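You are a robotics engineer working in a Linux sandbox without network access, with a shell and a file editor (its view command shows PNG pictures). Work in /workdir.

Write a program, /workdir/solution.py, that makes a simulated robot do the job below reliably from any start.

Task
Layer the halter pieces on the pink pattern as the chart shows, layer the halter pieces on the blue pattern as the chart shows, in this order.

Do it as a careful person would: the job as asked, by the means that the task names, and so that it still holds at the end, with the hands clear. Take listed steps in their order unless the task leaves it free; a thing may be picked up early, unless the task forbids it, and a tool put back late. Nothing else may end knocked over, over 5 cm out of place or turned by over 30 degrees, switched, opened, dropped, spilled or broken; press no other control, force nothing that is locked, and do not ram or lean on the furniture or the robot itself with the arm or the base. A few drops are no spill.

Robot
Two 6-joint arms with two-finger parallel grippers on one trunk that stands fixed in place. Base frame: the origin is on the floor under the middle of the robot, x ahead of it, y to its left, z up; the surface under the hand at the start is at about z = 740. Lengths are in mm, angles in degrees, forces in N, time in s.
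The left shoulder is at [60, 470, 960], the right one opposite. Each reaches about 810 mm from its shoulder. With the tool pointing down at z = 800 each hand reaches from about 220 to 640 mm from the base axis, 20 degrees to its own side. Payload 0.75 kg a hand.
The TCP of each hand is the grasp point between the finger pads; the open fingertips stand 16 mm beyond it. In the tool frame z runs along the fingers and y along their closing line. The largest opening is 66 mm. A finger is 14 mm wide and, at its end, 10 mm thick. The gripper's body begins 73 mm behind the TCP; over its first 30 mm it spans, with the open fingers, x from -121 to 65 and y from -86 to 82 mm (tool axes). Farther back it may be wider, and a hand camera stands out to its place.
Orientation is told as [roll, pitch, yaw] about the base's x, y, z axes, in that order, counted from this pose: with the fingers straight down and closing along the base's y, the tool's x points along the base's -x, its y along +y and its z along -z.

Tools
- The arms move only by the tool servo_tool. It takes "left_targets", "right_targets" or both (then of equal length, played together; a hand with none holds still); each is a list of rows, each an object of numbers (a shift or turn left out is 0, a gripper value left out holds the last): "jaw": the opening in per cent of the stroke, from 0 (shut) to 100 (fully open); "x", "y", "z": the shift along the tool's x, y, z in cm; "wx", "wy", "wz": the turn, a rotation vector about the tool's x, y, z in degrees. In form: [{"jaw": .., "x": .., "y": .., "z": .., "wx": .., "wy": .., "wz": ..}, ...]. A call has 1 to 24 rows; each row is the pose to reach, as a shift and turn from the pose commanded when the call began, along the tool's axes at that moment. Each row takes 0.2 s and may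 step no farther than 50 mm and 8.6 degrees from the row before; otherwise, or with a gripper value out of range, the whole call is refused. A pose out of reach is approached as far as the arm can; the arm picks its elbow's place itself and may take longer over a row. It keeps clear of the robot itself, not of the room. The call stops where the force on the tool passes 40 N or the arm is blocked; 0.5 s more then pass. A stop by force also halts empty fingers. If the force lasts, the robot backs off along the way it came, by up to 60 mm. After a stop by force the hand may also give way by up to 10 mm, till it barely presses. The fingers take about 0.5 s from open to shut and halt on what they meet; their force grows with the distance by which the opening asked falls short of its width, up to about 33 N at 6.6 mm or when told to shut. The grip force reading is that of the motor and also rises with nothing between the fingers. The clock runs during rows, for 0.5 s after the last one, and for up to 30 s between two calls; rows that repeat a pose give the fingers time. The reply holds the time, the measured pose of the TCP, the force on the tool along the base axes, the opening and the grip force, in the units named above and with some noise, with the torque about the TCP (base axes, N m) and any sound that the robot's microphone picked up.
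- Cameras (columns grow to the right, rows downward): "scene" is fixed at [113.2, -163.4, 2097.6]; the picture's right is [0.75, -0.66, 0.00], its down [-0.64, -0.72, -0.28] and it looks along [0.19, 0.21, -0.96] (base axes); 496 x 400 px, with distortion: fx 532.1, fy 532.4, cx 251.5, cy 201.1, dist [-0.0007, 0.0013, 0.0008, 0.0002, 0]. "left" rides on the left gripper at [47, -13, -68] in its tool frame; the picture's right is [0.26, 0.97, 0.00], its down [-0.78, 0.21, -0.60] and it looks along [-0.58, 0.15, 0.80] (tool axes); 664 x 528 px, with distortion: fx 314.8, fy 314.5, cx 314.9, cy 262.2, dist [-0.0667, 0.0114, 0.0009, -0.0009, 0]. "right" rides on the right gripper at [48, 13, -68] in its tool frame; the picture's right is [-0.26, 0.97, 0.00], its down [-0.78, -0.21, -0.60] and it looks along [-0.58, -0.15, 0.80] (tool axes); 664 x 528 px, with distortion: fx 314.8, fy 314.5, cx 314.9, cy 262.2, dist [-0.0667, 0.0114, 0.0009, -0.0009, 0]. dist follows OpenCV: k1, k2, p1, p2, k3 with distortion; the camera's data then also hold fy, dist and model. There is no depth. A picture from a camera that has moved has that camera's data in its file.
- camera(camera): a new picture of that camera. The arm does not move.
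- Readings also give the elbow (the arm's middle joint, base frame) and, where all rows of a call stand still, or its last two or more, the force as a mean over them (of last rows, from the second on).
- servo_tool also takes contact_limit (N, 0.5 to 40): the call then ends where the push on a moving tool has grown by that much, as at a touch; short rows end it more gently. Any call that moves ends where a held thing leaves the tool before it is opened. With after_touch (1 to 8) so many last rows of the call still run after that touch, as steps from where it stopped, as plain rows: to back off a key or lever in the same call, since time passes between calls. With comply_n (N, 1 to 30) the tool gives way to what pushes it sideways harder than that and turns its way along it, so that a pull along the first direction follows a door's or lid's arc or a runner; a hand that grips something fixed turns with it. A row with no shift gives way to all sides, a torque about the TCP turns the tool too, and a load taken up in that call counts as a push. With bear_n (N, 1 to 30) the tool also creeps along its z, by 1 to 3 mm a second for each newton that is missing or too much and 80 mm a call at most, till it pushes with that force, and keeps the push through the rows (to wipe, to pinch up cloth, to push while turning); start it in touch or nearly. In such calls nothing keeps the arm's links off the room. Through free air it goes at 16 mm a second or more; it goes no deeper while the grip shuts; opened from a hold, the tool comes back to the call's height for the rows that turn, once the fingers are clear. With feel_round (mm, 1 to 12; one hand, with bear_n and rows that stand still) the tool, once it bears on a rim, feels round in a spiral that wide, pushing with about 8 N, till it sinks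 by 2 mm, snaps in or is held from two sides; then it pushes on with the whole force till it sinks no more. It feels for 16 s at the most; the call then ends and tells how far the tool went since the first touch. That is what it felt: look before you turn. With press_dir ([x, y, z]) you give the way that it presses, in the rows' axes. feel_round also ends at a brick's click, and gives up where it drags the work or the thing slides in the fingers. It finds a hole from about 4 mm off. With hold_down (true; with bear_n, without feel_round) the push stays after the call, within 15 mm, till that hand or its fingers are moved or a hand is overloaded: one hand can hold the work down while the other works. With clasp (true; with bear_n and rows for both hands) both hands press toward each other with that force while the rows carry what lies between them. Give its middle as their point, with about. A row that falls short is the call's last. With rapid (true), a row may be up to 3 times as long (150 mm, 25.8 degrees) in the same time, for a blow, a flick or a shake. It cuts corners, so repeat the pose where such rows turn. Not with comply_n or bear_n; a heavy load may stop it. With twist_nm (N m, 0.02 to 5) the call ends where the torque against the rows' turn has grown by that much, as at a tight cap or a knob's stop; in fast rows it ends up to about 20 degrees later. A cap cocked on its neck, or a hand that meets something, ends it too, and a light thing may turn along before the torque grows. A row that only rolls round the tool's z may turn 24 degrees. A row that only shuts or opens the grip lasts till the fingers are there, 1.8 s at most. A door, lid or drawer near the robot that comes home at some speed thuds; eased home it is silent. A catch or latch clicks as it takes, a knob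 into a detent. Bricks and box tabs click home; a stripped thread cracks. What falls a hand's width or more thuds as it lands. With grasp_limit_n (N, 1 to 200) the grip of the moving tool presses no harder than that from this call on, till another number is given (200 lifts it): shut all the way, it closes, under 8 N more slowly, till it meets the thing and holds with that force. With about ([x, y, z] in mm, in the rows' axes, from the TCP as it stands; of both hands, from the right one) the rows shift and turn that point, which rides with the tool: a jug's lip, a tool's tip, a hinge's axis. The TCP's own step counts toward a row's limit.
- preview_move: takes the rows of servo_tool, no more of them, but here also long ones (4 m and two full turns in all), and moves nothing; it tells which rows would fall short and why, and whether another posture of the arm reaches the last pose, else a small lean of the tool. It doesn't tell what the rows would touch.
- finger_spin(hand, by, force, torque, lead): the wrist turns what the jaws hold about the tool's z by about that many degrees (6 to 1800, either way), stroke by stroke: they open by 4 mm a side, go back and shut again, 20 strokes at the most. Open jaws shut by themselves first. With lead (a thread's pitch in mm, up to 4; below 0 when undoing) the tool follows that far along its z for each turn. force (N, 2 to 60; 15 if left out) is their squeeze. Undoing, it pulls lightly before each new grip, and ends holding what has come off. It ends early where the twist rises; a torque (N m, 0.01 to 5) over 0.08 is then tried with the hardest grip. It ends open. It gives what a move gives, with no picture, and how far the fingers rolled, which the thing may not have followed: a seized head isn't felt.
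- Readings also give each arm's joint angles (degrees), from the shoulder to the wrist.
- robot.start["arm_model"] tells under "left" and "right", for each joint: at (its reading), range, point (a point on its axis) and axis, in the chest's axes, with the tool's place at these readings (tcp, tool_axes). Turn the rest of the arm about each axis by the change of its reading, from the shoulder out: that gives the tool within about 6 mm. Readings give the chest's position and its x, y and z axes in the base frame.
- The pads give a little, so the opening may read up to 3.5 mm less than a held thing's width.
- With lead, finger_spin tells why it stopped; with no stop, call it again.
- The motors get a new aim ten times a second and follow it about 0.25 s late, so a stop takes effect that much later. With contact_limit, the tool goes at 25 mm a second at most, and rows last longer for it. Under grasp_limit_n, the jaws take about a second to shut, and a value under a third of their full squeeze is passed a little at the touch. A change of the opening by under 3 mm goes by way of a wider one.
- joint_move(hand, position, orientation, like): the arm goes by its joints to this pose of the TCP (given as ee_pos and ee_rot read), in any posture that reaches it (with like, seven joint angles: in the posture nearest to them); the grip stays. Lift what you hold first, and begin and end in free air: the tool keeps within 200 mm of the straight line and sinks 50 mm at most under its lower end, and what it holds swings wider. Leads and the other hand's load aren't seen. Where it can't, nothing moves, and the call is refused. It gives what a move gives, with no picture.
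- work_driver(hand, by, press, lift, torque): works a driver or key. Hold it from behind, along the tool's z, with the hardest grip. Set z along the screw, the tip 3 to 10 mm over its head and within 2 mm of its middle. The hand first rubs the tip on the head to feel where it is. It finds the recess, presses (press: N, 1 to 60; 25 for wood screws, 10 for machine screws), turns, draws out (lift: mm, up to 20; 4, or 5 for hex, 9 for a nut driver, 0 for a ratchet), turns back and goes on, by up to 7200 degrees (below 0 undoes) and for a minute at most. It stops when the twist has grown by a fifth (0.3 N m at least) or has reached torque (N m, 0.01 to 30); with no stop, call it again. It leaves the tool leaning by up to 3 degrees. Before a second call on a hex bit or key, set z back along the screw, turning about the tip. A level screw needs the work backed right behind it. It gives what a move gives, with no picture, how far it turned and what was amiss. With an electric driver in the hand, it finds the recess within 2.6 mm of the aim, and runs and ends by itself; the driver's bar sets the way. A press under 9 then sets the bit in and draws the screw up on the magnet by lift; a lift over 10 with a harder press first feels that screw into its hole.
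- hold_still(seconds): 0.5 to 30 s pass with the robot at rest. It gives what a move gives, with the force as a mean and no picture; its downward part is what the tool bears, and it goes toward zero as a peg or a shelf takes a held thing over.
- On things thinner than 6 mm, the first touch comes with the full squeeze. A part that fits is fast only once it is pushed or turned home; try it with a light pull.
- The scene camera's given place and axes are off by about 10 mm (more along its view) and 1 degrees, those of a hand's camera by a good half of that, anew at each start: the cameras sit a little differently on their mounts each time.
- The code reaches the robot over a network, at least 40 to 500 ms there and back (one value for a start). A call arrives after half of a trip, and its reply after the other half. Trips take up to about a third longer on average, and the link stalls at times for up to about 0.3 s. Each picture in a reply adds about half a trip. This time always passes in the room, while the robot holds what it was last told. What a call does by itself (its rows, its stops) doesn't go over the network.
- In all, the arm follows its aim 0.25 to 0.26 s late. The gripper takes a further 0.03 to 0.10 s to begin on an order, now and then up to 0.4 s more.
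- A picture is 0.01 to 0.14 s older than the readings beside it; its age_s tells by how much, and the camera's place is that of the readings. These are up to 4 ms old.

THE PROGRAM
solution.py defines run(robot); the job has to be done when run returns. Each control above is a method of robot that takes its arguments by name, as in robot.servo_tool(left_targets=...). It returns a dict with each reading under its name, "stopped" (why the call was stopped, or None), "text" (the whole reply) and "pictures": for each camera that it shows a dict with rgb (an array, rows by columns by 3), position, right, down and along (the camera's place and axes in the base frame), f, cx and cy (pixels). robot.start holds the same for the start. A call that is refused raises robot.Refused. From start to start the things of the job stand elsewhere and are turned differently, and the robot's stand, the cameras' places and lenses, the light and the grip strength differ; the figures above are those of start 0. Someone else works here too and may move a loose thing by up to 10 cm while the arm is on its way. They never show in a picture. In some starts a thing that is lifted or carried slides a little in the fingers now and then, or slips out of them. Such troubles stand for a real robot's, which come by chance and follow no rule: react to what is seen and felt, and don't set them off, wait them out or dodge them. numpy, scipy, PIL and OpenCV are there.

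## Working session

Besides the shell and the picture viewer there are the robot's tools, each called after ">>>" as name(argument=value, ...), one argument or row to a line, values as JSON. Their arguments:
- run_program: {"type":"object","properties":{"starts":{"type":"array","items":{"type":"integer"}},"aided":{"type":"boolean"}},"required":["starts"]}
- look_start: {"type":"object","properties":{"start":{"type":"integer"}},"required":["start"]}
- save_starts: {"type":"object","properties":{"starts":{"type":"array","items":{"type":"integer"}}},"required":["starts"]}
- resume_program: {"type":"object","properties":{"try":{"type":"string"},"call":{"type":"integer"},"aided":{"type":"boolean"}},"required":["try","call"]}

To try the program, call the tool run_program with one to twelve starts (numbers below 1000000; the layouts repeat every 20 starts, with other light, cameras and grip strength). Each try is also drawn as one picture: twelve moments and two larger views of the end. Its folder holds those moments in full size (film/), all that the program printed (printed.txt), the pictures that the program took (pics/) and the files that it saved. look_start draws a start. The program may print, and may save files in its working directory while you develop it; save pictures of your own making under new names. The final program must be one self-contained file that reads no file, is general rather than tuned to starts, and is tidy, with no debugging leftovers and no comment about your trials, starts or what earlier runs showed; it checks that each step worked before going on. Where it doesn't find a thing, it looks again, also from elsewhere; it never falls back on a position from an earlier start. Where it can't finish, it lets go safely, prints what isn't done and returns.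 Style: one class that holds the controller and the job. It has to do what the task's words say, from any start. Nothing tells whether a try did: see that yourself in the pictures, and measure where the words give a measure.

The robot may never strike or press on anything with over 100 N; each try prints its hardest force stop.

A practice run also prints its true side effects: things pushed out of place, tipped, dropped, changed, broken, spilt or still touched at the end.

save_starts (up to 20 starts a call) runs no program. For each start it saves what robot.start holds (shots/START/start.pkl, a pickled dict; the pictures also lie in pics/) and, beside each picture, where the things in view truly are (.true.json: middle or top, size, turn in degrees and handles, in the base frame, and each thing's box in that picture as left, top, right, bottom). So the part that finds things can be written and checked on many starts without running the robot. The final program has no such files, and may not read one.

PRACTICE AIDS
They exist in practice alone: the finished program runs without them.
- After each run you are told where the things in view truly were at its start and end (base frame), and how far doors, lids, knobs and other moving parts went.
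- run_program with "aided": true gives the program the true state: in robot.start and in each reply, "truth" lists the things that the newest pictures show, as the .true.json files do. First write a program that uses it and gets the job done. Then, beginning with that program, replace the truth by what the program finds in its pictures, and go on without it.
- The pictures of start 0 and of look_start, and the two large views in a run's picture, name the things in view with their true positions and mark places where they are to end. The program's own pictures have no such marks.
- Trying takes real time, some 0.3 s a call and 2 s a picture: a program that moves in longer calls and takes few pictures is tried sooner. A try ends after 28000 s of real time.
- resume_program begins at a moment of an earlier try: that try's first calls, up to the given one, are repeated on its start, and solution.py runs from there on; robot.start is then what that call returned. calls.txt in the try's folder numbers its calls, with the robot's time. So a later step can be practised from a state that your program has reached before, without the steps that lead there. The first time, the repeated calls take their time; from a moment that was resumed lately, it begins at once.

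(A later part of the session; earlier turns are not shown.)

```bash
cd /workdir; cat dev/xlib.py; cat dev/e14.py
```

```text
import pickle, time
np.set_printoptions(precision=1, suppress=True, linewidth=170)
D = np.radians
_log = open('log.txt', 'w')
def print(*a, **k):
    _log.write(' '.join(str(x) for x in a) + '\n'); _log.flush()
class Spy:
    def __init__(s, robot): s.r = robot; s.start = robot.start; s.truth = robot.start.get('truth'); s.Refused = robot.Refused
    def camera(s, **k):
        r = s.r.camera(**k); s.truth = r.get('truth'); return r
    def __getattr__(s, n): return getattr(s.r, n)
class X(HalterJob):
    n = 0; off = np.zeros(2)
    def show(s, arm, tag):
        p, R = s.tip_pose(arm); a = s.aimed(arm)[0]; h = arm.name; l = s.state
        print(f"  {tag:8s} t={l['time_s']:.0f} {h[0]} tip {p} miss {p-a} Fz {l[h+'_wrist_force'][2]} open {l[h+'_opening']} {l[h+'_grasp_force']} {(l['stopped'] or '')[:70]}", flush=True)
    def save(s, pic, cam, name):
        cv2.imwrite(f'x_{s.n:02d}_{name}_{cam}.png', pic['rgb'][:, :, ::-1]); s.n += 1
    def tell(s, tag, names):
        for x in s.robot.truth or []:
            if any(n in x['name'] for n in names) and not any(y['centre']==x['centre'] for y in s.robot.start['truth']):
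                print('   T', tag, x['name'][:4], [int(v) for v in x['centre']], np.array(x.get('corners', [0])).astype(int).tolist(), x.get('top_z', x.get('yaw')))
    def snap(s, cam, name, names=()):
        r = s.robot.camera(camera=cam); s.save(r['pictures'][cam], cam, name); s.tell(name, names)
        return r
    def T(s, name, k=0):
        return [x for x in s.robot.start['truth'] if name in x['name']][k]
    def calib(s, arm, centre):
        x, y = centre; sd = arm.side
        s.move(arm, [x, y, 900], tool_axes(0), rest=2)
        pic = s.robot.camera(camera=arm.name)['pictures'][arm.name]
        s.find_fingertips(arm, pic, STROKE)
        s.register(arm, pic, arm.q)
        for p, R in (([x, y, 830], tool_axes(-sd*D(70))), ([x+40, y-sd*70, 850], tool_axes(-sd*D(20), D(-15)))):
            s.move(arm, p, R, rest=2); v = s.look(arm)
    def grip(s, arm, openings, **kw):
        s.note(s.robot.servo_tool(**{arm.name + '_targets': [{'jaw': 100*o/STROKE} for o in openings]}, **kw)); arm.jaw = openings[-1]
    def locate(s, arm, name, near, z, tag='', yaw=0.0):
        s.move(arm, raised(np.asarray(near) + turned([25, 0], yaw), 900), tool_axes(yaw, D(5)), jaw=STROKE, rest=2); v = s.look(arm)
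        if tag: s.save(v.picture, arm.name, tag); s.tell(tag, [name, 'pattern'])
        t = min((x for x in s.robot.truth if name in x['name']), key=lambda x: np.linalg.norm(np.array(x['centre'][:2]) - near))
        c = np.array(t['centre'][:2]); best = None
        for q in np.array(t['corners'])[:, :2]:
            a0 = np.arctan2(*(q - c)[::-1])
            for a in (a0, a0 + D(122), a0 - D(122)):
                pose, miss = s.fit_outline(v, OUTLINE, np.r_[c + s.off - turned(WEIGHT_CENTRE, a), a], z, spans=(8, 4, 2.5, 1.5, 1.5))
                if best is None or (np.abs(miss) < 0.7).sum() > best[0]: best = (np.abs(miss) < 0.7).sum(), np.isfinite(miss).sum(), pose
        print('  piece', best[2][:2], round(np.degrees(wrap(best[2][2])), 1), best[:2], 'top', t['top_z'])
        return best[2], t['top_z']
    def path(s, arm, pts, R, step=15, **kw):
        poses = []; cur = s.aimed(arm)
        for p in pts: poses += s.line(cur, (np.array(p, float), R), step); cur = poses[-1]
        return s.follow(arm, poses, **kw)
    def touch(s, arm, g, R, z, force):
        h = arm.name
        s.move(arm, raised(g, z+9), R, step=15, rest=1); s.settle(arm, 1.2, 2)
        s.move(arm, raised(g, z+2.5), R, step=3, rest=2, touching=True); base = s.state[h+'_wrist_force'][2]
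        step = np.clip((np.linalg.norm(g - arm.points[1, :2])/330)**2, 0.6, 3); depth = z + 0.5 - step/2; rec = [(round(s.tip_pose(arm)[0][2], 1), base)]
        for k in range(10):
            s.move(arm, raised(g, depth), R, step=3, rest=1, touching=True); f = s.state[h+'_wrist_force'][2]; rec.append((round(s.tip_pose(arm)[0][2], 1), f))
            if f - base > force and s.tip_pose(arm)[0][2] < z + 2: break
            depth -= step
        print('  touch', ' '.join(f'{a}:{b}' for a, b in rec), 'xy', s.tip_pose(arm)[0][:2] - g)
        return s.tip_pose(arm)[0][2]
    def pinch(s, arm, g, R, w, z, force=4):
        s.move(arm, raised(g, z+40), R, jaw=w, rest=0); h = arm.name
        z = s.touch(arm, g, R, z, force); rec = []
        for k in range(4):
            t = s.state['time_s']; s.grip(arm, [0]); rec.append(f"{s.state['time_s']-t:.1f}s {s.state[h+'_opening']}mm {s.state[h+'_grasp_force']}N")
            if k == 0 and not hasattr(s, 'told'): s.told = 1; print('   text', s.state['text'][:150].replace(chr(10), ' '))
            if s.state[h+'_opening'] < 3 and k: break
        print('  shut', rec)
        s.move(arm, raised(g, z+15), step=4, rest=1); s.show(arm, 'lifted')
        return s.state[h + '_opening'] > 0.7 and not s.state['stopped'], z
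def variant(robot, n):
    return int(abs(robot.start['pictures']['left']['position'][0])*1e4) % n
def _send(s, arm, poses, **o):
    r = HalterJob.send(s, arm, poses, **o)
    if r: print('  STOP', arm.name, s.state['time_s'], r[:110], s.tip_pose(arm)[0])
    return r
X.send = _send
def nudge(s, arm, delta):
    p, R = s.tip_pose(arm); q = s.solve(arm, p + delta, R, arm.q)[0]; arm.aim = arm.aim + q - arm.q
    s.send(arm, [(*s.led(arm), arm.jaw)]); return s.tip_pose(arm)[0] - p
X.nudge = nudge
def sink(s, arm, g, R, z, floor, extra=0):
    """down to height floor, or to a touch"""
    s.move(arm, raised(g, z+14), R, step=20, rest=1)
    s.move(arm, raised(g, z+8), R, step=4, rest=1)
    s.move(arm, raised(g, z+4), R, step=4, rest=1); rec = []; still = 0
    for k in range(16):
        now = s.tip_pose(arm)[0][2]; left = now - floor
        if left < 0.15: break
        step = min(max(0.6*(now - max(floor, z+0.5)), 0.7), left); d = s.nudge(arm, np.array([0, 0, -step]))
        rec.append(f"{s.tip_pose(arm)[0][2]:.1f}:{s.state[arm.name+'_wrist_force'][2]:.0f}")
        still = still + 1 if (-d[2] < 0.25*step and now < z + 2) else 0
        if still > extra: break
    print('   sink', ' '.join(rec), 'xy', s.tip_pose(arm)[0][:2] - g)
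    return s.tip_pose(arm)[0][2]
X.sink = sink
def run(robot):
    import traceback
    try: experiment(robot)
    except Exception: print(traceback.format_exc()[-500:])
def land(s, arm, g, R, z, force=4):
    h = arm.name
    s.move(arm, raised(g, z+14), R, step=20, rest=1); s.settle(arm, 1.5, 1)
    s.move(arm, raised(g, z+8), R, step=4, rest=1)
    s.move(arm, raised(g, z+3.5), R, step=4, rest=1); rec = []
    base = s.state[h+'_wrist_force'][2]; soft = np.clip((np.linalg.norm(g - arm.points[1, :2])/330)**2, 0.6, 2.5)
    for k in range(14):
        now = s.tip_pose(arm)[0][2]; step = max(0.7*(now - z - 0.5), soft); d = s.nudge(arm, np.array([0, 0, -step])); f = s.state[h+'_wrist_force'][2]
        rec.append(f"{s.tip_pose(arm)[0][2]:.1f}:{f:.0f}")
        if -d[2] > 0.5*step and now + d[2] > z + 1.5: base = f
        if f - base > force and -d[2] < 0.3*step: break
    print('   land', ' '.join(rec), 'xy', s.tip_pose(arm)[0][:2] - g)
    return s.tip_pose(arm)[0][2]
X.land = land
def grip(s, arm, openings, **kw):
    s.note(s.robot.servo_tool(**{arm.name + '_targets': [{'jaw': 100*o/STROKE} for o in openings]}, **kw)); arm.jaw = openings[-1]
    if s.state['stopped']:
        print('  GRIPSTOP', s.state[arm.name+'_opening'], s.tip_pose(arm)[0], s.state['stopped'])
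        arm.command, arm.aim, arm.slide = s.read_pose(arm.name), arm.q, np.full(6, 0.5)
X.grip = grip
def curve(s, arm, poses, step=8, **kw):
    rows = []; cur = s.aimed(arm)
    for p in poses: rows += s.line(cur, (np.array(p[0], float), p[1]), step); cur = rows[-1]
    return s.follow(arm, rows, **kw)
X.curve = curve
def straddle(s, arm, pose, st, R, z=749, slow=False):
    g = placed([75 - st, 0], pose); w = min(66, 2*np.interp(st+6, 75-HALF_OUTLINE[:11, 0], HALF_OUTLINE[:11, 1]) + 14); h = arm.name
    s.move(arm, raised(g, z+40), R, jaw=w, rest=0); z = s.land(arm, g, R, z); t = s.state['time_s']
    s.grip(arm, [0], grasp_limit_n=7 if slow else 200); s.grip(arm, [0], grasp_limit_n=200); o1 = s.state[h+'_opening'], s.state[h+'_grasp_force']
    at = turned(s.tip_pose(arm)[0][:2] - placed([75, 0], pose), -pose[2]); t = s.state['time_s'] - t
    stop = s.move(arm, raised(g, z+18), step=6, rest=1); o2 = s.state[h+'_opening']
    print('PINCH st', st, at, 'slow', slow, round(t, 1), o1, o2, 'STOP' if stop else '')
    return (o2 > 0.5 and not stop), g, z
X.straddle = straddle

STARTS = {252032.1: 16, 251914.7: 1, 252018.3: 2, 251889.7: 3, 251888.2: 4, 251893.5: 5, 251906.5: 6, 251910.6: 7, 251833.9: 9, 251901.0: 10, 251978.7: 11, 251921.6: 13, 251881.8: 15, 251965.6: 17, 251890.9: 18, 251951.6: 19}
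def start_number(robot): return STARTS.get(round(robot.start['pictures']['scene']['f'] + 1000*round(robot.start['pictures']['scene']['cx'], 1), 1), -1)
def reach_tilt(s, arm, p, yaw=0.0, prefer=0.0, limit=583):
    for t in prefer - D(np.arange(0, 90, 2.5)):
        if np.linalg.norm(np.asarray(p) - 216*tool_axes(yaw, t)[:, 2] - arm.points[1]) < limit: return t
    raise GiveUp('reach')
X.reach_tilt = reach_tilt
def locate(s, arm, name, near, z, tag='', yaw=0.0):
    eye = raised(np.asarray(near) + turned([25, 0], yaw), 900)
    s.move(arm, eye, tool_axes(yaw, s.reach_tilt(arm, eye, yaw, D(5))), jaw=STROKE, rest=2); v = s.look(arm); s.view = v
    if tag: s.save(v.picture, arm.name, tag); s.tell(tag, [name, 'pattern', 'piece'])
    t = min((x for x in s.robot.truth if name in x['name']), key=lambda x: np.linalg.norm(np.array(x['centre'][:2]) - near))
    c = np.array(t['centre'][:2]); best = None
    if 'pattern' in t['name']:
        pose, miss = s.fit_outline(v, OUTLINE*PATTERN_SCALE, np.r_[c, 0], z); print('  pattern', pose[:2], round(np.degrees(pose[2]), 1), (np.abs(miss) < 0.7).sum(), np.isfinite(miss).sum(), 'true', c); return pose, 753
    for q in np.array(t['corners'])[:, :2]:
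        a0 = np.arctan2(*(q - c)[::-1])
        for a in (a0, a0 + D(122), a0 - D(122)):
            pose, miss = s.fit_outline(v, OUTLINE, np.r_[c + s.off - turned(WEIGHT_CENTRE, a), a], z, spans=(8, 4, 2.5, 1.5, 1.5))
            if best is None or (np.abs(miss) < 0.7).sum() > best[0]: best = (np.abs(miss) < 0.7).sum(), np.isfinite(miss).sum(), pose
    print('  piece', best[2][:2], round(np.degrees(wrap(best[2][2])), 1), int(best[0]), int(best[1]), 'top', t['top_z'])
    return best[2], t['top_z']
X.locate = locate
def tell(s, tag, names):
    s.told = getattr(s, 'told', None) or {str(x['centre']) + str(x.get('corners')) for x in s.robot.start['truth']}
    for x in s.robot.truth or []:
        key = str(x['centre']) + str(x.get('corners'))
        if any(n in x['name'] for n in names) and key not in s.told:
            s.told.add(key); print('   T', tag, x['name'][:4], [int(v) for v in x['centre']], str(np.array(x.get('corners', [0])).astype(int).tolist()).replace(', ', ' '), x.get('top_z', x.get('yaw')))
X.tell = tell
def shape(s, arm, name, tag):
    r = s.robot.camera(camera=arm.name); s.save(r['pictures'][arm.name], arm.name, tag); p = s.tip_pose(arm)[0]
    ts = [x for x in s.robot.truth if name in x['name'] and x['centre'][2] > 765]
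    if not ts: return 'unseen'
    t = min(ts, key=lambda x: np.linalg.norm(np.array(x['centre']) - p)); c = np.array(t['corners'])
    low = c[c[:, 2] < p[2] - 50] if (c[:, 2] < p[2] - 50).any() else c
    return f"w{np.linalg.norm(low[:, None] - low, axis=2).max():.0f}/c{t['centre'][0]-p[0]:+.0f},{t['centre'][2]-p[2]:.0f}/b{low[:, 0].mean()-p[0]:+.0f},{low[:, 2].min()-p[2]:.0f}"
X.shape = shape
def straddle(s, arm, pose, st, R, z=749, slow=False):
    g = placed([75 - st, 0], pose); w = min(66, 2*np.interp(st+6, 75-HALF_OUTLINE[:11, 0], HALF_OUTLINE[:11, 1]) + 14); h = arm.name
    s.move(arm, raised(g, z+40), R, jaw=w, rest=0); z = s.land(arm, g, R, z); n = 0
    for k in range(5):
        s.grip(arm, [0], grasp_limit_n=7 if slow and k == 0 else 200); n += bool(s.state['stopped'])
        if k and s.state[h+'_grasp_force'] > 14: break
    o1 = s.state[h+'_opening'], s.state[h+'_grasp_force']
    s.at = turned(s.tip_pose(arm)[0][:2] - placed([75, 0], pose), -pose[2]); s.stops = n
    stop = s.move(arm, raised(g, z+18), step=6, rest=1); o2 = s.state[h+'_opening']
    print('PINCH st', st, s.at, 'stops', n, o1, o2, 'STOP' if stop else '')
    return (o2 > 0.5 and not stop), g, z
X.straddle = straddle
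def flatness(s, arm, name, tag, save=True):
    r = s.robot.camera(camera=arm.name); p = s.tip_pose(arm)[0]
    if save: s.save(r['pictures'][arm.name], arm.name, tag)
    ts = [x for x in s.robot.truth if name in x['name']]
    if not ts: return None
    t = min(ts, key=lambda x: np.linalg.norm(np.array(x['centre']) - p)); c = np.array(t['corners'])
    return np.array(t['centre']) - [p[0], p[1], 749], np.linalg.norm(c[:, None, 1] - c[:, 1], axis=-1).max(), t['top_z'] - p[2]
X.flatness = flatness
def flatness(s, arm, name, tag, d, save=True):
    r = s.robot.camera(camera=arm.name); p = s.tip_pose(arm)[0]
    if save: s.save(r['pictures'][arm.name], arm.name, tag)
    ts = [x for x in s.robot.truth if name in x['name']]
    if not ts: return None
    t = min(ts, key=lambda x: np.linalg.norm(np.array(x['centre'][:2]) - p[:2] + 80*d)); c = np.array(t['corners']); v = turned(d, np.pi/2); m = np.array(t['centre'][:2]) - p[:2]
    return dict(w=int(np.ptp(c[:, :2] @ v)), z=int(t['centre'][2] - 749), a=int(m @ d), l=int(m @ v))
X.flatness = flatness
U = lambda a: np.array([np.cos(a), np.sin(a)])
HEAD = D([0, 122.2, -122.2]); REACH = [92, 86.3, 86.3]
def setback(h): return np.interp(h, [0, 10, 25, 50, 75, 100], [0, 0, 5, 21, 44, 78])
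def centroid(pose): return np.r_[placed(WEIGHT_CENTRE, pose), pose[2]]
def hermite(a, b, lead=0, scale=1.15, n=200):
    e = b[:2] - lead*U(b[2]); d = np.linalg.norm(e - a[:2])*scale; t = np.linspace(0, 1, n)[:, None]
    p = (2*t**3 - 3*t**2 + 1)*a[:2] + (t**3 - 2*t**2 + t)*d*U(a[2]) + (3*t**2 - 2*t**3)*e + (t**3 - t**2)*d*U(b[2])
    if lead: p = np.vstack([p, e + np.linspace(0, lead, 20)[1:, None]*U(b[2])])
    g = np.gradient(p, axis=0); return p, np.unwrap(np.r_[a[2], np.arctan2(g[:, 1], g[:, 0])])[1:]
def lean(s, arm, p, yaw, prefer):
    b = np.arctan2(*(p[:2] - arm.points[1, :2])[::-1]); yaw = b + np.clip(wrap(yaw - b - arm.side*D(15)) + arm.side*D(15), -D(158), D(158))
    for d in D(np.arange(0, 45, 1.5)):
        for t in (prefer - d, prefer + d):
            if np.linalg.norm(p - 216*tool_axes(yaw, t)[:, 2] - arm.points[1]) < 583: return tool_axes(yaw, t)
    raise GiveUp(f'reach {p}')
def where(s, arm, name, near, z, tag):
    eye = raised(np.asarray(near) + [25, 0], 900)
    s.move(arm, s.aimed(arm)[0]*[1, 1, 0] + [0, 0, 860], step=25, rest=0)
    yaw0 = np.arctan2(-s.aimed(arm)[1][0, 1], s.aimed(arm)[1][1, 1]); b = np.arctan2(*(eye[:2] - arm.points[1, :2])[::-1])
    yaw = 0.0 if np.linalg.norm(eye[:2] - arm.points[1, :2]) < 520 else b
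    eye = raised(np.asarray(near) + 25*U(yaw), 900)
    s.move(arm, eye, lean(s, arm, eye, yaw, D(5)), jaw=STROKE, rest=2); v = s.look(arm); s.save(v.picture, arm.name, tag); s.tell(tag, ['piece', 'pattern', 'cup'])
    pickle.dump((v.picture, v.place, v.axes, s.robot.truth), open(f'v_{s.n-1:02d}_{tag}.pkl', 'wb'))
    t = min((x for x in s.robot.truth if name in x['name']), key=lambda x: np.linalg.norm(np.array(x['centre'][:2]) - near))
    c = np.array(t['centre'][:2]); best = None
    for q in np.array(t['corners'])[:, :2]:
        a0 = np.arctan2(*(q - c)[::-1])
        for a in (a0, a0 + D(122), a0 - D(122)):
            pose, miss = s.fit_outline(v, OUTLINE, np.r_[c + s.off - turned(WEIGHT_CENTRE, a), a], z, spans=(4, 2.5, 1.5, 1.5))
            if best is None or (np.abs(miss) < 0.7).sum() > best[0]: best = (np.abs(miss) < 0.7).sum(), np.isfinite(miss).sum(), pose
    s.fit = f"fit {best[0]}/{best[1]} top {t['top_z']}"; s.true = c + s.off
    return centroid(best[2]), t['top_z']
def swing(s, arm, p, R):
    """to a pose, the wrist's roll going by way of the bearing"""
    def yaw(R): return np.arctan2(-R[0, 1], R[1, 1])
    a = s.aimed(arm); b = np.arctan2(*(p[:2] - arm.points[1, :2])[::-1]); y0, y1 = wrap(yaw(a[1]) - b), wrap(yaw(R) - b)
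    if abs(y1 - y0) > 2.5: s.move(arm, (a[0] + p)/2, lean(s, arm, (a[0] + p)/2, b + (y0 + y1)/2, 0), rest=0)
    s.move(arm, p, R, rest=0)
def take(s, arm, c, k, trailing, tilt=0.0, st=7):
    phi = c[2] + HEAD[k]; g = c[:2] + (REACH[k] - st)*U(phi); R = lean(s, arm, raised(g, 750), phi + (0 if trailing else np.pi), tilt); h = arm.name
    swing(s, arm, raised(g, 850), R)
    for attempt in range(2):
        s.move(arm, raised(g, 789), R, jaw=48, rest=0); z = s.land(arm, g, R, 749); n = 0
        for i in range(5):
            s.grip(arm, [0], grasp_limit_n=200); n += bool(s.state['stopped'])
            if i and s.state[h+'_grasp_force'] > 14: break
        at = turned(s.tip_pose(arm)[0][:2] - c[:2], -phi) - [REACH[k], 0]
        stop = s.move(arm, raised(g, z+14), step=6, rest=1); o = s.state[h+'_opening']
        print('PINCH', k, at, 'z', round(z, 1), 'stops', n, o, 'tilt', round(np.degrees(np.arccos(-R[2, 2]))))
        if o > 0.5 and not stop: return REACH[k] + at[0], np.arcsin(R[2, 0])*-1
        s.grip(arm, [50]); s.move(arm, raised(g, 790))
        g = g - 2*U(phi)
    raise GiveUp('pinch')
def pitch(R): return np.arctan2(R[2, 0], -R[2, 2])
def tow(s, arm, c, k, goal, r, h, trailing, tilt1, floor=749, lead=0, scale=1.15, tag='', down=True, axle=28):
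    phi0, phi1 = c[2] + HEAD[k], goal[2] + HEAD[k]; off = 0 if trailing else np.pi; tilt0 = pitch(s.aimed(arm)[1])
    N, phi = hermite(np.r_[c[:2] - axle*U(phi0), phi0], np.r_[goal[:2] - axle*U(phi1), phi1], lead, scale)
    L = axle + r - setback(h); H = N + L*U(phi).T; run = np.r_[0, np.cumsum(np.hypot(np.linalg.norm(np.diff(H, axis=0), axis=1), 60*np.diff(phi)))]
    ix = np.searchsorted(run, np.linspace(0, run[-1] - 1e-6, int(run[-1]/10) + 2)); rows = []
    for i in ix:
        p = raised(H[i], 749 + h + (floor - 749)*min(1, 2*run[i]/run[-1])); rows.append((p, lean(s, arm, p, phi[i] + off, tilt0 + (tilt1 - tilt0)*min(1, 1.3*run[i]/run[-1]))))
    print('  tow', tag, 'len', int(np.linalg.norm(np.diff(N, axis=0), axis=1).sum()), 'Rmin', int(1/np.abs(np.diff(phi)/np.linalg.norm(np.diff(N, axis=0), axis=1)).max()), 'swing', np.degrees([phi.min() - phi[0], phi.max() - phi[0]]))
    m = len(rows)*2//3
    s.curve(arm, rows[:m], step=11, rest=1); s.snap(arm.name, tag + 'mid'); s.snap('scene', tag + 'mid')
    s.curve(arm, rows[m:], step=11, rest=1)
    if down:
        p = raised(goal[:2] + r*U(phi1), floor + 5); s.curve(arm, [(p, lean(s, arm, p, phi[-1] + off, tilt1))], step=6, rest=2)
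        print('  hand miss', turned((s.tip_pose(arm)[0] - p)[:2], -phi1), round((s.tip_pose(arm)[0] - p)[2], 1), 'open', s.state[arm.name + '_opening'])
        v = s.look(arm); s.save(v.picture, arm.name, tag + 'end'); s.tell(tag + 'end', ['piece']); pickle.dump((v.picture, v.place, v.axes, s.robot.truth, s.tip_pose(arm)), open(f'v_{s.n-1:02d}_{tag}end.pkl', 'wb'))
        s.grip(arm, [30]); s.move(arm, p + [0, 0, 40], step=12, rest=0)
    return phi[-1]
def result(s, arm, name, goal, k, z, tag):
    c, tz = where(s, arm, name, goal[:2], z, tag); phi = goal[2] + HEAD[k]
    print('RESULT', tag, 'along/left', turned(c[:2] - goal[:2], -phi), 'true', turned(s.true - goal[:2], -phi), 'ang', round(np.degrees(wrap(c[2] - goal[2])), 1), s.fit)
    if tz > z + 8: raise GiveUp('not flat')
    return c
def turn_over(s, arm, c, goal, h):
    r, _ = take(s, arm, c, 0, False); hinge = goal[:2] - 58*U(goal[2]); u = U(goal[2])
    phi = tow(s, arm, c, 0, np.r_[hinge - 58*u, goal[2] + np.pi], r, h, False, 0.0, tag='back', down=False) + np.pi
    def at(x, z, t): p = raised(hinge + x*u, 749 + z); return p, lean(s, arm, p, phi, D(t))
    s.curve(arm, [at(-30, h + 8, 5), at(30, 62, 15), at(60, 45, 20), at(85, 28, 20)], step=10, rest=1); s.snap(arm.name, 'over', ['gold'])
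    s.grip(arm, [50]); s.curve(arm, [at(115, 70, 0)], step=15, rest=0)
def experiment(robot):
    import traceback
    s = X(Spy(robot)); rng = np.random.default_rng(int(robot.start['pictures']['left']['rgb'].sum()))
    for arm, pat, n in ((s.arms['left'], 'pink', 0), (s.arms['right'], 'blue', 1)):
        P = np.array(s.T(pat)['centre'][:2]); s.calib(arm, P + [60, 60*arm.side]); pp, _ = s.locate(arm, pat, P, 753); s.off = pp[:2] - P
        target = centroid(pp); gateL = np.r_[target[:2] + [53, 158], D(32)]; gateR = np.r_[target[:2] + [53, -158], D(-32)]; floor = 753
        def final(name, c, k, scale=1.15, lead=20):
            h = rng.choice([14, 40]); print('final h', h)
            tr = not (n == 0 and k == 1); sg = -1 if tr else 1
            r, _ = take(s, arm, c, k, tr, D(15*sg) if c[0] < 320 else 0.0); tow(s, arm, c, k, target, r, h, tr, D(18*sg), floor, lead, scale, name + 'in'); result(s, arm, name, target, k, floor + 1.4, name + 'done')
        def shift(name, c, k, goal, scale=1.15, trailing=True):
            h = rng.choice([20, 50]); print('shift h', h)
            r, _ = take(s, arm, c, k, trailing); tow(s, arm, c, k, goal, r, h, trailing, 0.0, 750, 0, scale, name + 'to'); return result(s, arm, name, goal, k, 751, name + 'gate')
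        for name in ('gold', 'mesh', 'lining'):
            try:
                var = int(rng.integers(2)); print('=====', pat, name, 'var', var)
                c, _ = where(s, arm, name, np.array(s.T(name, n)['centre'][:2]), 751, name)
                if name == 'gold':
                    turn_over(s, arm, c, gateL, (60, 80)[var]); c = result(s, arm, name, gateL, 0, 751, 'flipped'); final(name, c, 2)
                elif (name, n) == ('mesh', 0):
                    if var: final(name, shift(name, c, 2, np.r_[target[:2] + [90, -145], 0]), 1)
                    else: final(name, shift(name, c, 1, gateL + [-10, 0, 0], 1.0, False), 2)
                elif (name, n) == ('lining', 1): final(name, shift(name, c, 1, gateL), 2)
                elif var: final(name, c, 1, 1.5, 10)
                else: final(name, shift(name, c, 0, np.r_[target[:2] + [75, -160], D(-10)]), 1)
            except Exception:
                print(traceback.format_exc()[-200:]); s.grip(arm, [50]); arm.aim = arm.q; s.move(arm, s.aimed(arm)[0] + [20, 0, 60])
            floor += 1.4
        s.move(arm, s.aimed(arm)[0]*[1, 1, 0] + [0, 0, 900], rest=0); s.move(arm, [330, 400*arm.side, 930], tool_axes(0))
```

```bash
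cd /workdir; cat runs/018_start1/log.txt; cat dev/mont.py; cat dev/crop.py; ls runs/018_start3
```

```text
  pattern [309.3 140.5] -0.1 71 71 true [312. 143.]
===== pink gold var 0
   land 751.3:6 750.0:6 749.7:6 749.2:15 749.2:15 xy [-0.4 -1.2]
  GRIPSTOP 1.4 [241.4 314.8 749.3] stopped in row 1 (left hand): the force on the tool passed its limit at 40 N (the readings are from after the stop); the commanded pose is now the measured one
PINCH 0 [-6.8 -0.8] z 749.2 stops 1 1.4 tilt 0
  tow back len 107 Rmin 46 swing [ 0.  49.1]
   T over gold [355, 300, 756] [[360 217 750] [403 280 766] [371 354 763] [281 339 750]] 784.0
   T flipped gold [359, 302, 750] [[354 220 750] [379 236 750] [436 352 750] [281 339 750]] 753.0
   T flipped lini [471, -203, 750] [[451 -270 750] [563 -203 750] [425 -131 750] [421 -270 750]] 750.0
RESULT flipped along/left [10.8 -4.3] true [ 9.8 -5. ] ang 0.9 fit 96/99 top 753.0
final h 14
   land 750.4:6 749.4:8 749.3:11 xy [ 1.4 -0.5]
  GRIPSTOP 31.5 [351.8 220.6 749.7] stopped in row 1 (left hand): the force on the tool passed its limit at 40 N (the readings are from after the stop); the commanded pose is now the measured one
PINCH 2 [-6.8 -0.9] z 749.3 stops 1 1.3 tilt 0
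  tow goldin len 174 Rmin 206 swing [-32.9   0. ]
  hand miss [1.4 1.9] 0.1 open 1.3
   T goldinend gold [295, 142, 757] [[253 73 768] [383 142 754] [356 168 755] [246 207 754]] 770.0
   T goldinend gold [505, -30, 750] [[551 -103 750] [555 36 750] [525 37 750] [413 -30 750]] 750.0
   T golddone gold [295, 142, 757] [[252 72 774] [383 142 754] [365 161 756] [246 207 754]] 774.0
RESULT golddone along/left [-1.4  4.2] true [0.9 0.5] ang 1.1 fit 52/91 top 774.0
^^^^^^^^^^^^^^^^^^^^^^^^^^^^^^^^^^^^^^^^^
  File "solution.py", line 726, in result
    if tz > z + 8: raise GiveUp('not flat')
                   ^^^^^^^^^^^^^^^^^^^^^^^^
<run_path>.GiveUp: not flat

===== pink mesh var 1
shift h 50
   land 749.6:6 749.5:9 xy [1.7 0.7]
  GRIPSTOP 40.2 [427.6  74.1 749.6] stopped in row 1 (left hand): the force on the tool passed its limit at 40 N (the readings are from after the stop); the commanded pose is now the measured one
PINCH 2 [-8.2  0.8] z 749.5 stops 1 1.7 tilt 0
  tow meshto len 168 Rmin 1476 swing [0.  2.3]
  hand miss [0.6 0.5] -1.4 open 1.7
   T meshtoend mesh [384, -8, 755] [[340 -75 763] [470 -16 751] [454 4 751] [339 59 750]] 771.0
   T meshgate mesh [384, -8, 755] [[341 -77 768] [470 -16 751] [402 44 754] [339 60 750]] 772.0
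   T meshgate tria [476, -376, 763] [[457 -425 751] [540 -376 751] [443 -325 751] [441 -422 751]] 777.0
RESULT meshgate along/left [5.2 2.2] true [5.6 2.4] ang 117.6 fit 31/65 top 772.0
^^^^^^^^^^^^^^^^^^^^^^^^^^^^^^^^^^^^^^^^^
  File "solution.py", line 726, in result
    if tz > z + 8: raise GiveUp('not flat')
                   ^^^^^^^^^^^^^^^^^^^^^^^^
<run_path>.GiveUp: not flat

ed(arm)[0] + [20, 0, 60])
                                                                              ~~~~~~^^^^^^^^^^^^^^^^^^^^^^^^^^^^^^^^^^^^
  File "solution.py", line 261, in move
    return self.follow(arm, self.line(start, end, step), **options)
           ~~~~~~~~~~~^^^^^^^^^^^^^^^^^^^^^^^^^^^^^^^^^^^^^^^^^^^^^
  File "solution.py", line 239, in follow
    raise GiveUp(f"the {arm.name} hand cannot reach {np.round(place)}")
<run_path>.GiveUp: the left hand cannot reach [419. -25. 966.]

import sys,cv2,numpy as np,glob,os
# usage: mont.py out cols scale files...
out,cols,scale=sys.argv[1],int(sys.argv[2]),float(sys.argv[3])
ims=[]
for f in sys.argv[4:]:
    a=cv2.imread(f)
    if 'left' in os.path.basename(f) or 'right' in os.path.basename(f): a=cv2.rotate(a,cv2.ROTATE_180)
    a=cv2.resize(a,(int(664*scale),int(528*scale)),interpolation=cv2.INTER_AREA if scale<1 else cv2.INTER_CUBIC)
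    cv2.putText(a,os.path.basename(f)[:-4],(4,16),0,0.5,(0,255,255),1)
    ims.append(a)
while len(ims)%cols: ims.append(np.zeros_like(ims[0]))
cv2.imwrite(out,np.vstack([np.hstack(ims[i:i+cols]) for i in range(0,len(ims),cols)]))
import sys,cv2,numpy as np,os
# crop.py out cols scale x0 y0 x1 y1 files   (crop after rotating)
out,cols,scale=sys.argv[1],int(sys.argv[2]),float(sys.argv[3]); x0,y0,x1,y1=map(int,sys.argv[4:8]); ims=[]
for f in sys.argv[8:]:
    a=cv2.imread(f)
    if 'left' in os.path.basename(f) or 'right' in os.path.basename(f): a=cv2.rotate(a,cv2.ROTATE_180)
    a=cv2.resize(a[y0:y1,x0:x1],None,fx=scale,fy=scale,interpolation=cv2.INTER_AREA if scale<1 else cv2.INTER_CUBIC)
    a=(255*(a/255.)**0.8).astype(np.uint8)
    cv2.putText(a,f.split('/')[-2][4:].replace('start','s')+' '+os.path.basename(f)[2:-4],(4,14),0,0.45,(0,255,255),1); ims.append(a)
while len(ims)%cols: ims.append(np.zeros_like(ims[0]))
cv2.imwrite(out,np.vstack([np.hstack(ims[i:i+cols]) for i in range(0,len(ims),cols)]))
calls.txt
film
film.png
log.txt
pics
printed.txt
solution.py
v_00_gold.pkl
v_04_flipped.pkl
v_05_mesh.pkl
v_08_meshtoend.pkl
v_09_meshgate.pkl
v_10_lining.pkl
v_13_lininginend.pkl
v_14_liningdone.pkl
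v_15_gold.pkl
v_19_flipped.pkl
v_20_mesh.pkl
v_23_meshtoend.pkl
v_24_meshgate.pkl
v_25_lining.pkl
v_28_liningtoend.pkl
v_29_lininggate.pkl
x_00_gold_left.png
x_01_backmid_left.png
x_02_backmid_scene.png
x_03_over_left.png
x_04_flipped_left.png
x_05_mesh_left.png
x_06_meshtomid_left.png
x_07_meshtomid_scene.png
x_08_meshtoend_left.png
x_09_meshgate_left.png
x_10_lining_left.png
x_11_lininginmid_left.png
x_12_lininginmid_scene.png
x_13_lininginend_left.png
x_14_liningdone_left.png
x_15_gold_right.png
x_16_backmid_right.png
x_17_backmid_scene.png
x_18_over_right.png
x_19_flipped_right.png
x_20_mesh_right.png
x_21_meshtomid_right.png
x_22_meshtomid_scene.png
x_23_meshtoend_right.png
x_24_meshgate_right.png
x_25_lining_right.png
x_26_liningtomid_right.png
x_27_liningtomid_scene.png
x_28_liningtoend_right.png
x_29_lininggate_right.png
```

```bash
cd /workdir; python dev/mont.py tmp/a.png 3 0.8 runs/018_start1/x_0[3-8]*_left.png runs/018_start1/x_1[0-3]*_left.png; ls -la tmp/a.png
```

```text
-rw-r--r-- 1 agent agent 1886884 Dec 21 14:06 tmp/a.png
```

View /workdir/tmp/a.png

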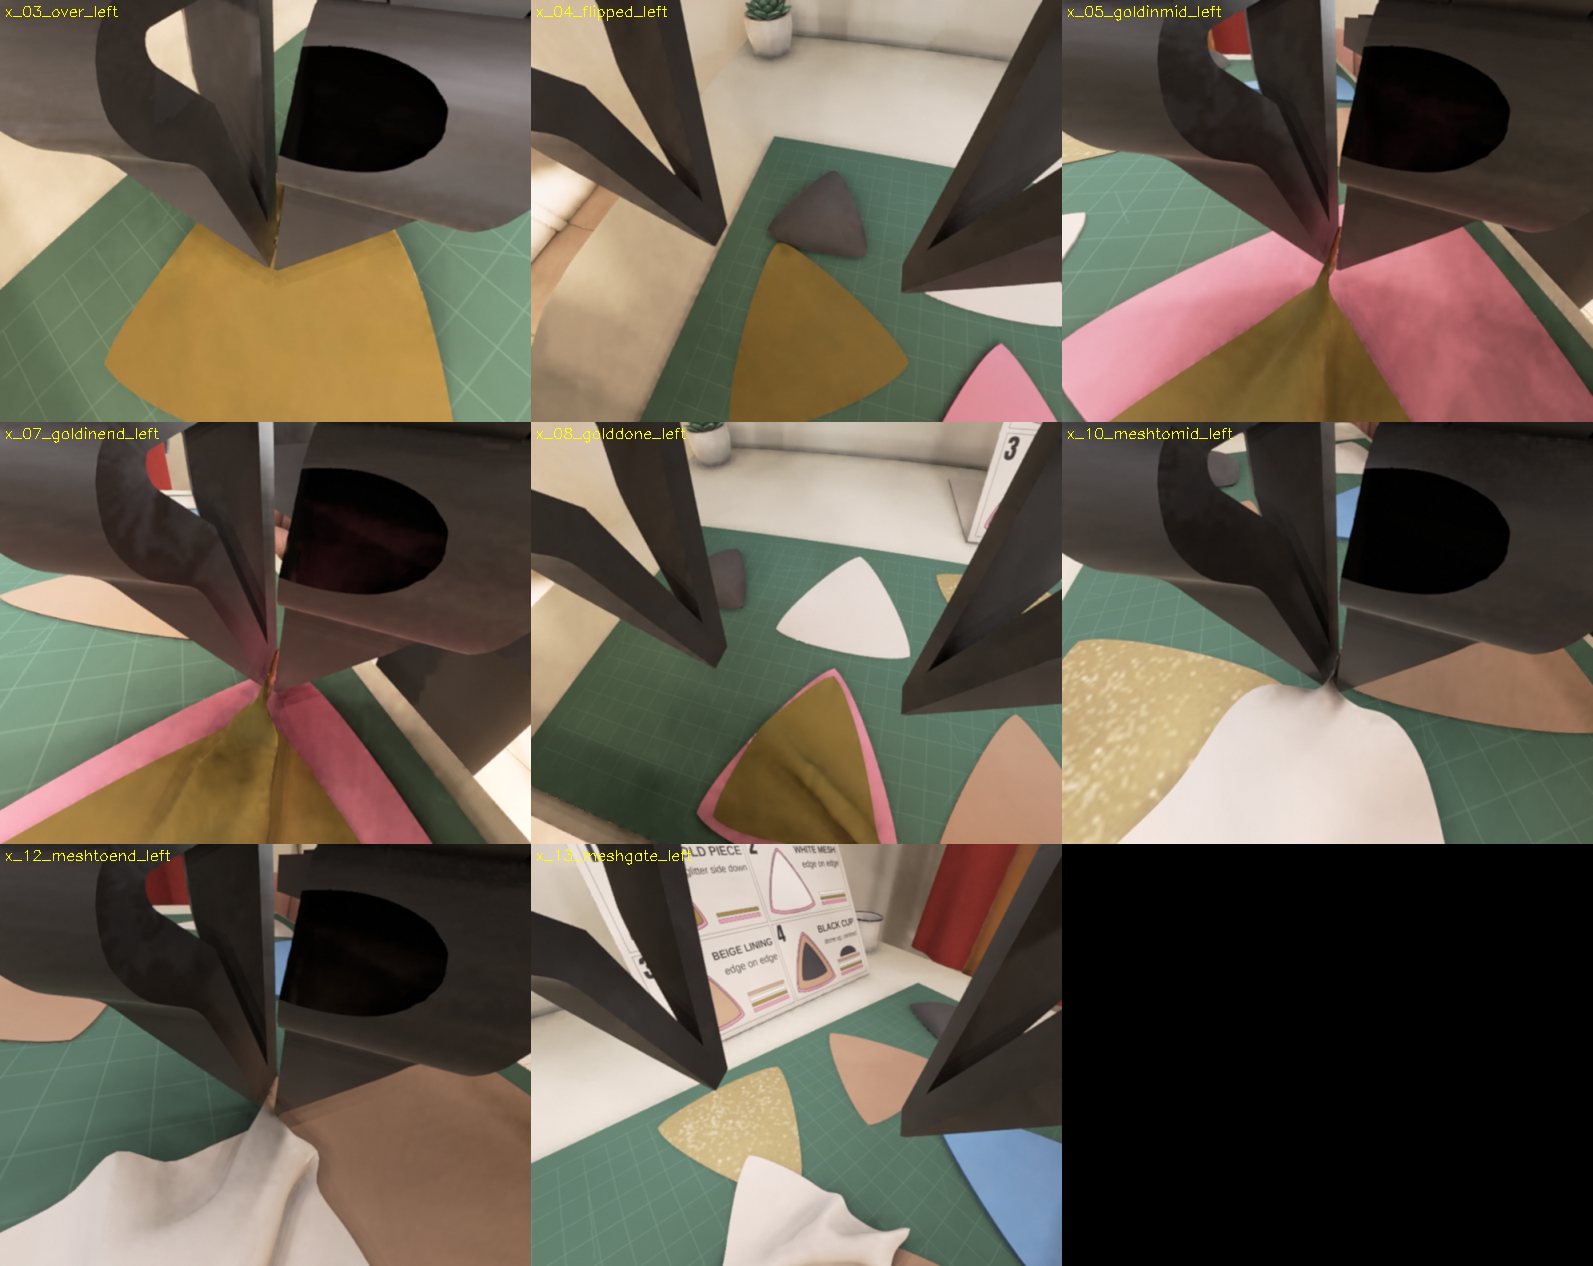

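```bash
cd /workdir; grep -h -E "=====|RESULT|PINCH|final h|shift h" runs/018_start{3,4,5,6,8,9,10}/log.txt | cut -c1-120 | sed 's/along.left//' | awk '{printf "%s | ", $0} /RESULT/{print ""}' | cut -c1-230; python dev/crop.py tmp/a.png 6 0.5 80 150 600 528 runs/018_start{3,4,5,6,8,9,10}/x_*{done,gate}_*.png
```

```text
===== pink gold var 1 | PINCH 0 [-7.3 -1.6] z 749.9 stops 1 2.1 tilt 0 | RESULT flipped  [ 37.5 -25.9] true [ 36.3 -25. ] ang 9.3 fit 67/120 top 775.0 | 
===== pink mesh var 0 | shift h 50 | PINCH 1 [-8.1 -2.2] z 750.0 stops 1 2.1 tilt 0 | RESULT meshgate  [5.8 7. ] true [5.9 6.2] ang 135.2 fit 25/95 top 774.0 | 
===== pink lining var 1 | final h 40 | PINCH 1 [-12.1  -1.7] z 752.0 stops 0 2.0 tilt 15 | RESULT liningdone  [ 0.4 -4.6] true [ 1.8 -4.7] ang -111.5 fit 45/120 top 779.0 | 
===== blue gold var 1 | PINCH 0 [-8.8 -0.4] z 749.0 stops 1 1.8 tilt 0 | RESULT flipped  [41.5 -7.3] true [41.  -7.9] ang 2.0 fit 98/120 top 754.0 | 
final h 40 | ===== blue mesh var 0 | shift h 20 | PINCH 0 [-6.8 -1. ] z 749.1 stops 1 1.4 tilt 0 | RESULT meshgate  [ 8.6 -1.8] true [ 7.4 -1.7] ang 1.0 fit 88/102 top 768.0 | 
===== blue lining var 1 | shift h 50 | PINCH 1 [-6.2 -0.6] z 749.1 stops 1 1.4 tilt 0 | RESULT lininggate  [ 1.1 -0.1] true [0.9 0.4] ang 118.6 fit 43/93 top 767.0 | 
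===== pink gold var 0 | PINCH 0 [-6.9 -0.4] z 749.1 stops 1 2.2 tilt 0 | RESULT flipped  [22.9 -4.4] true [22.  -4.3] ang 2.9 fit 108/118 top 758.0 | 
final h 40 | PINCH 2 [-6.8  2.8] z 749.2 stops 1 1.8 tilt 0 | RESULT golddone  [-5.4 -0.1] true [-3.9 -1.3] ang 122.2 fit 47/120 top 773.0 | 
===== pink mesh var 0 | shift h 50 | PINCH 1 [-7.1 -1.3] z 748.9 stops 1 2.8 tilt 0 | RESULT meshgate  [4.7 7.2] true [3.7 8.4] ang 116.8 fit 41/100 top 773.0 | 
===== pink lining var 1 | final h 40 | PINCH 1 [-8.5 -1.1] z 751.7 stops 0 1.9 tilt 15 | RESULT liningdone  [-2.2 -3.8] true [-3.5 -3.7] ang 124.8 fit 56/119 top 775.0 | 
===== blue gold var 0 | PINCH 0 [-8.3 -0.9] z 749.0 stops 0 2.7 tilt 0 | RESULT flipped  [40.3 10.8] true [39.6 10.6] ang 9.7 fit 95/120 top 754.0 | 
final h 14 | PINCH 2 [-9.4  0.3] z 749.1 stops 1 1.5 tilt 0 | RESULT golddone  [-3.  -1.4] true [-2.5 -1.6] ang 121.4 fit 60/98 top 771.0 | 
===== blue mesh var 1 | final h 14 | PINCH 1 [-7.5  0.5] z 749.5 stops 1 1.7 tilt 15 | RESULT meshdone  [0.8 3.5] true [-0.1  3.6] ang 75.6 fit 34/98 top 777.0 | 
===== blue lining var 0 | shift h 50 | PINCH 1 [-7.4 -1.6] z 749.0 stops 0 1.9 tilt 0 | RESULT lininggate  [8.5 0.3] true [8.5 0.8] ang -1.6 fit 86/95 top 754.0 | 
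final h 14 | PINCH 2 [-7.8 -0.1] z 748.9 stops 1 1.7 tilt 0 | RESULT liningdone  [2.8 2.5] true [3.2 4.4] ang -4.5 fit 64/103 top 774.0 | 
===== pink gold var 0 | PINCH 0 [-8.1 -1.9] z 750.3 stops 1 3.0 tilt 0 | RESULT flipped  [23.  -0.9] true [21.9 -0.8] ang 0.1 fit 109/120 top 759.0 | 
final h 40 | PINCH 2 [-4.5  3.6] z 750.0 stops 1 1.6 tilt 0 | RESULT golddone  [-3. -1.] true [-1.1 -1.9] ang -0.2 fit 61/94 top 769.0 | 
===== pink mesh var 0 | shift h 50 | PINCH 1 [-14.9   0.6] z 750.8 stops 0 2.5 tilt 0 | RESULT meshgate  [ 4.  -4.9] true [ 4.8 -5.4] ang -105.2 fit 33/98 top 773.0 | 
===== pink lining var 0 | shift h 50 | PINCH 0 [-2.8 -0.1] z 750.9 stops 0 1.3 tilt 6 | RESULT lininggate  [-0.8 -2.6] true [-0.6 -2.2] ang 2.6 fit 61/65 top 755.0 | 
final h 40 | PINCH 1 [-8.5  1.8] z 749.8 stops 0 2.3 tilt 0 | RESULT liningdone  [4.8 0.3] true [2.4 2. ] ang 0.6 fit 57/86 top 774.0 | 
===== blue gold var 1 | PINCH 0 [-8.7 -1.4] z 749.7 stops 1 2.6 tilt 0 | RESULT flipped  [39.6  0.2] true [38.6 -0.5] ang 0.7 fit 107/120 top 754.0 | 
final h 40 | PINCH 2 [-9.2 -1.3] z 749.7 stops 1 1.8 tilt 0 | RESULT golddone  [-1.4  0.1] true [-3.1 -0.8] ang -121.1 fit 37/103 top 771.0 | 
===== blue mesh var 1 | final h 14 | PINCH 1 [-7.  1.] z 750.0 stops 0 2.0 tilt 15 | RESULT meshdone  [-2.8 -1.4] true [-2.2  0.2] ang 0.7 fit 30/102 top 778.0 | 
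===== blue lining var 0 | shift h 50 | PINCH 1 [-7.8 -0.3] z 749.5 stops 1 1.9 tilt 0 | RESULT lininggate  [2.1 2.4] true [4.  0.8] ang -121.0 fit 28/87 top 774.0 | 
===== pink gold var 0 | PINCH 0 [-7.7 -1.1] z 749.3 stops 1 2.2 tilt 0 | RESULT flipped  [25.5 -5.5] true [24.6 -5.9] ang 1.8 fit 61/120 top 763.0 | 
===== pink mesh var 0 | shift h 50 | PINCH 1 [-10.3  -0.1] z 749.6 stops 1 1.8 tilt 0 | RESULT meshgate  [0.7 2.9] true [1.8 3.1] ang -108.4 fit 45/101 top 777.0 | 
===== pink lining var 0 | shift h 50 | PINCH 0 [-6.8 -0.5] z 749.9 stops 0 1.6 tilt 6 | RESULT lininggate  [ 5.8 -1.3] true [ 6.3 -0.9] ang 2.2 fit 58/72 top 758.0 | 
final h 40 | PINCH 1 [-10.6   0.2] z 749.3 stops 0 1.8 tilt 0 | RESULT liningdone  [-2.1  3. ] true [0.7 3.1] ang -126.3 fit 52/94 top 762.0 | 
===== blue gold var 0 | PINCH 0 [-9.9 -0.2] z 750.5 stops 0 2.2 tilt 0 | RESULT flipped  [28.   3.7] true [29.   3.1] ang 27.8 fit 46/120 top 774.0 | 
===== pink gold var 1 | PINCH 0 [-7.8 -1.4] z 750.2 stops 1 1.8 tilt 0 | RESULT flipped  [13.8  4.9] true [13.5  4.6] ang -1.4 fit 98/111 top 753.0 | 
final h 14 | PINCH 2 [-7.6  1. ] z 750.3 stops 0 1.9 tilt 0 | RESULT golddone  [-1.4  4.3] true [-0.2  2.2] ang 1.6 fit 64/100 top 771.0 | 
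===== pink mesh var 1 | shift h 20 | PINCH 2 [-8.1 -0. ] z 750.5 stops 1 1.7 tilt 0 | RESULT meshgate  [-0.8  1.4] true [0.3 1.4] ang -1.3 fit 60/68 top 758.0 | 
final h 14 | PINCH 1 [-9.3 -1.7] z 750.1 stops 1 2.0 tilt 0 | RESULT meshdone  [4.8 8.9] true [3.4 7.3] ang 1.8 fit 46/77 top 769.0 | 
===== pink lining var 1 | final h 40 | PINCH 1 [-8.6 -2.6] z 752.9 stops 0 2.5 tilt 15 | RESULT liningdone  [ 7.1 -2.5] true [ 5.9 -3.7] ang -118.0 fit 38/94 top 772.0 | 
===== blue gold var 1 | PINCH 0 [-12.2   1.1] z 749.7 stops 0 2.2 tilt 0 | RESULT flipped  [43.3 18.3] true [43.  17.9] ang -10.9 fit 94/120 top 754.0 | 
final h 40 | PINCH 2 [-7.3  2.5] z 749.5 stops 1 1.5 tilt 0 | RESULT golddone  [-2.4 -7.9] true [-1.3 -5.5] ang 1.1 fit 37/82 top 771.0 | 
===== blue mesh var 0 | shift h 20 | PINCH 0 [-8.6 -1.3] z 748.3 stops 1 1.5 tilt 0 | RESULT meshgate  [ 8.2 -1.4] true [ 7.2 -0.8] ang 1.3 fit 100/120 top 774.0 | 
===== blue lining var 0 | shift h 50 | ===== pink gold var 1 | PINCH 0 [-5.5 -8.3] z 748.9 stops 1 1.1 tilt 0 | RESULT flipped  [ 2.  -3.3] true [ 1.5 -3.3] ang -3.5 fit 88/91 top 753.0 | 
final h 40 | PINCH 2 [-7.1  0.9] z 749.2 stops 0 1.5 tilt 0 | RESULT golddone  [-3.9 -0.6] true [-2.  -2.4] ang 121.3 fit 43/92 top 774.0 | 
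===== pink mesh var 0 | shift h 20 | PINCH 1 [-6.8 -1. ] z 749.5 stops 1 2.0 tilt 0 | RESULT meshgate  [2.3 8.2] true [4.1 5.3] ang 1.5 fit 36/82 top 771.0 | 
===== pink lining var 1 | final h 14 | PINCH 1 [-11.    0.3] z 751.6 stops 0 2.1 tilt 15 | RESULT liningdone  [-1.5 -3.4] true [-1.  -5.3] ang -1.0 fit 46/93 top 782.0 | 
===== blue gold var 1 | PINCH 0 [-9.1 -1. ] z 750.6 stops 1 2.2 tilt 0 | RESULT flipped  [25.5  4. ] true [24.6  3.5] ang -0.5 fit 96/120 top 754.0 | 
final h 40 | PINCH 2 [-9.3  0.8] z 750.2 stops 1 1.7 tilt 0 | RESULT golddone  [-1.5 -1.4] true [-0.3 -1.4] ang 123.6 fit 54/103 top 771.0 | 
===== blue mesh var 1 | final h 14 | PINCH 1 [-8.4  1. ] z 750.7 stops 1 1.8 tilt 15 | RESULT meshdone  [-4.1  7.8] true [-3.3  8. ] ang -130.2 fit 31/118 top 779.0 | 
===== blue lining var 1 | shift h 20 | ===== pink gold var 0 | PINCH 0 [-5.9 -1.2] z 748.1 stops 1 1.5 tilt 0 | RESULT flipped  [14.7 -4.3] true [13.5 -4.9] ang -4.1 fit 111/114 top 761.0 | 
===== pink mesh var 0 | shift h 50 | PINCH 1 [-10.8   2.1] z 748.8 stops 1 2.1 tilt 0 | RESULT meshgate  [10.7  1.7] true [ 8.9 -0.1] ang 122.9 fit 41/88 top 778.0 | 
===== pink lining var 1 | final h 14 | PINCH 1 [-10.3   0.7] z 750.9 stops 0 2.1 tilt 15 | RESULT liningdone  [-1.7 -3.1] true [ 1.5 -3.3] ang -0.5 fit 54/96 top 768.0 | 
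===== blue gold var 1 | PINCH 0 [-8.7 -2.2] z 749.3 stops 0 1.8 tilt 0 | RESULT flipped  [22.5  7. ] true [21.7  6.5] ang 3.5 fit 116/120 top 753.0 | 
final h 40 | PINCH 2 [-8.3  1.5] z 749.6 stops 0 1.7 tilt 0 | RESULT golddone  [-3.2 -4. ] true [-3.1 -0.8] ang -3.0 fit 44/86 top 771.0 | 
===== blue mesh var 0 | shift h 50 | PINCH 0 [-8.5  0.6] z 749.4 stops 1 1.7 tilt 0 | RESULT meshgate  [11.8  1.8] true [10.8  1.9] ang 2.1 fit 86/107 top 780.0 | 
===== blue lining var 0 | shift h 20 | PINCH 1 [-7.7  1.7] z 749.2 stops 1 1.8 tilt 0 | RESULT lininggate  [4.  5.3] true [5.  3.5] ang 1.6 fit 36/81 top 767.0 | 
```

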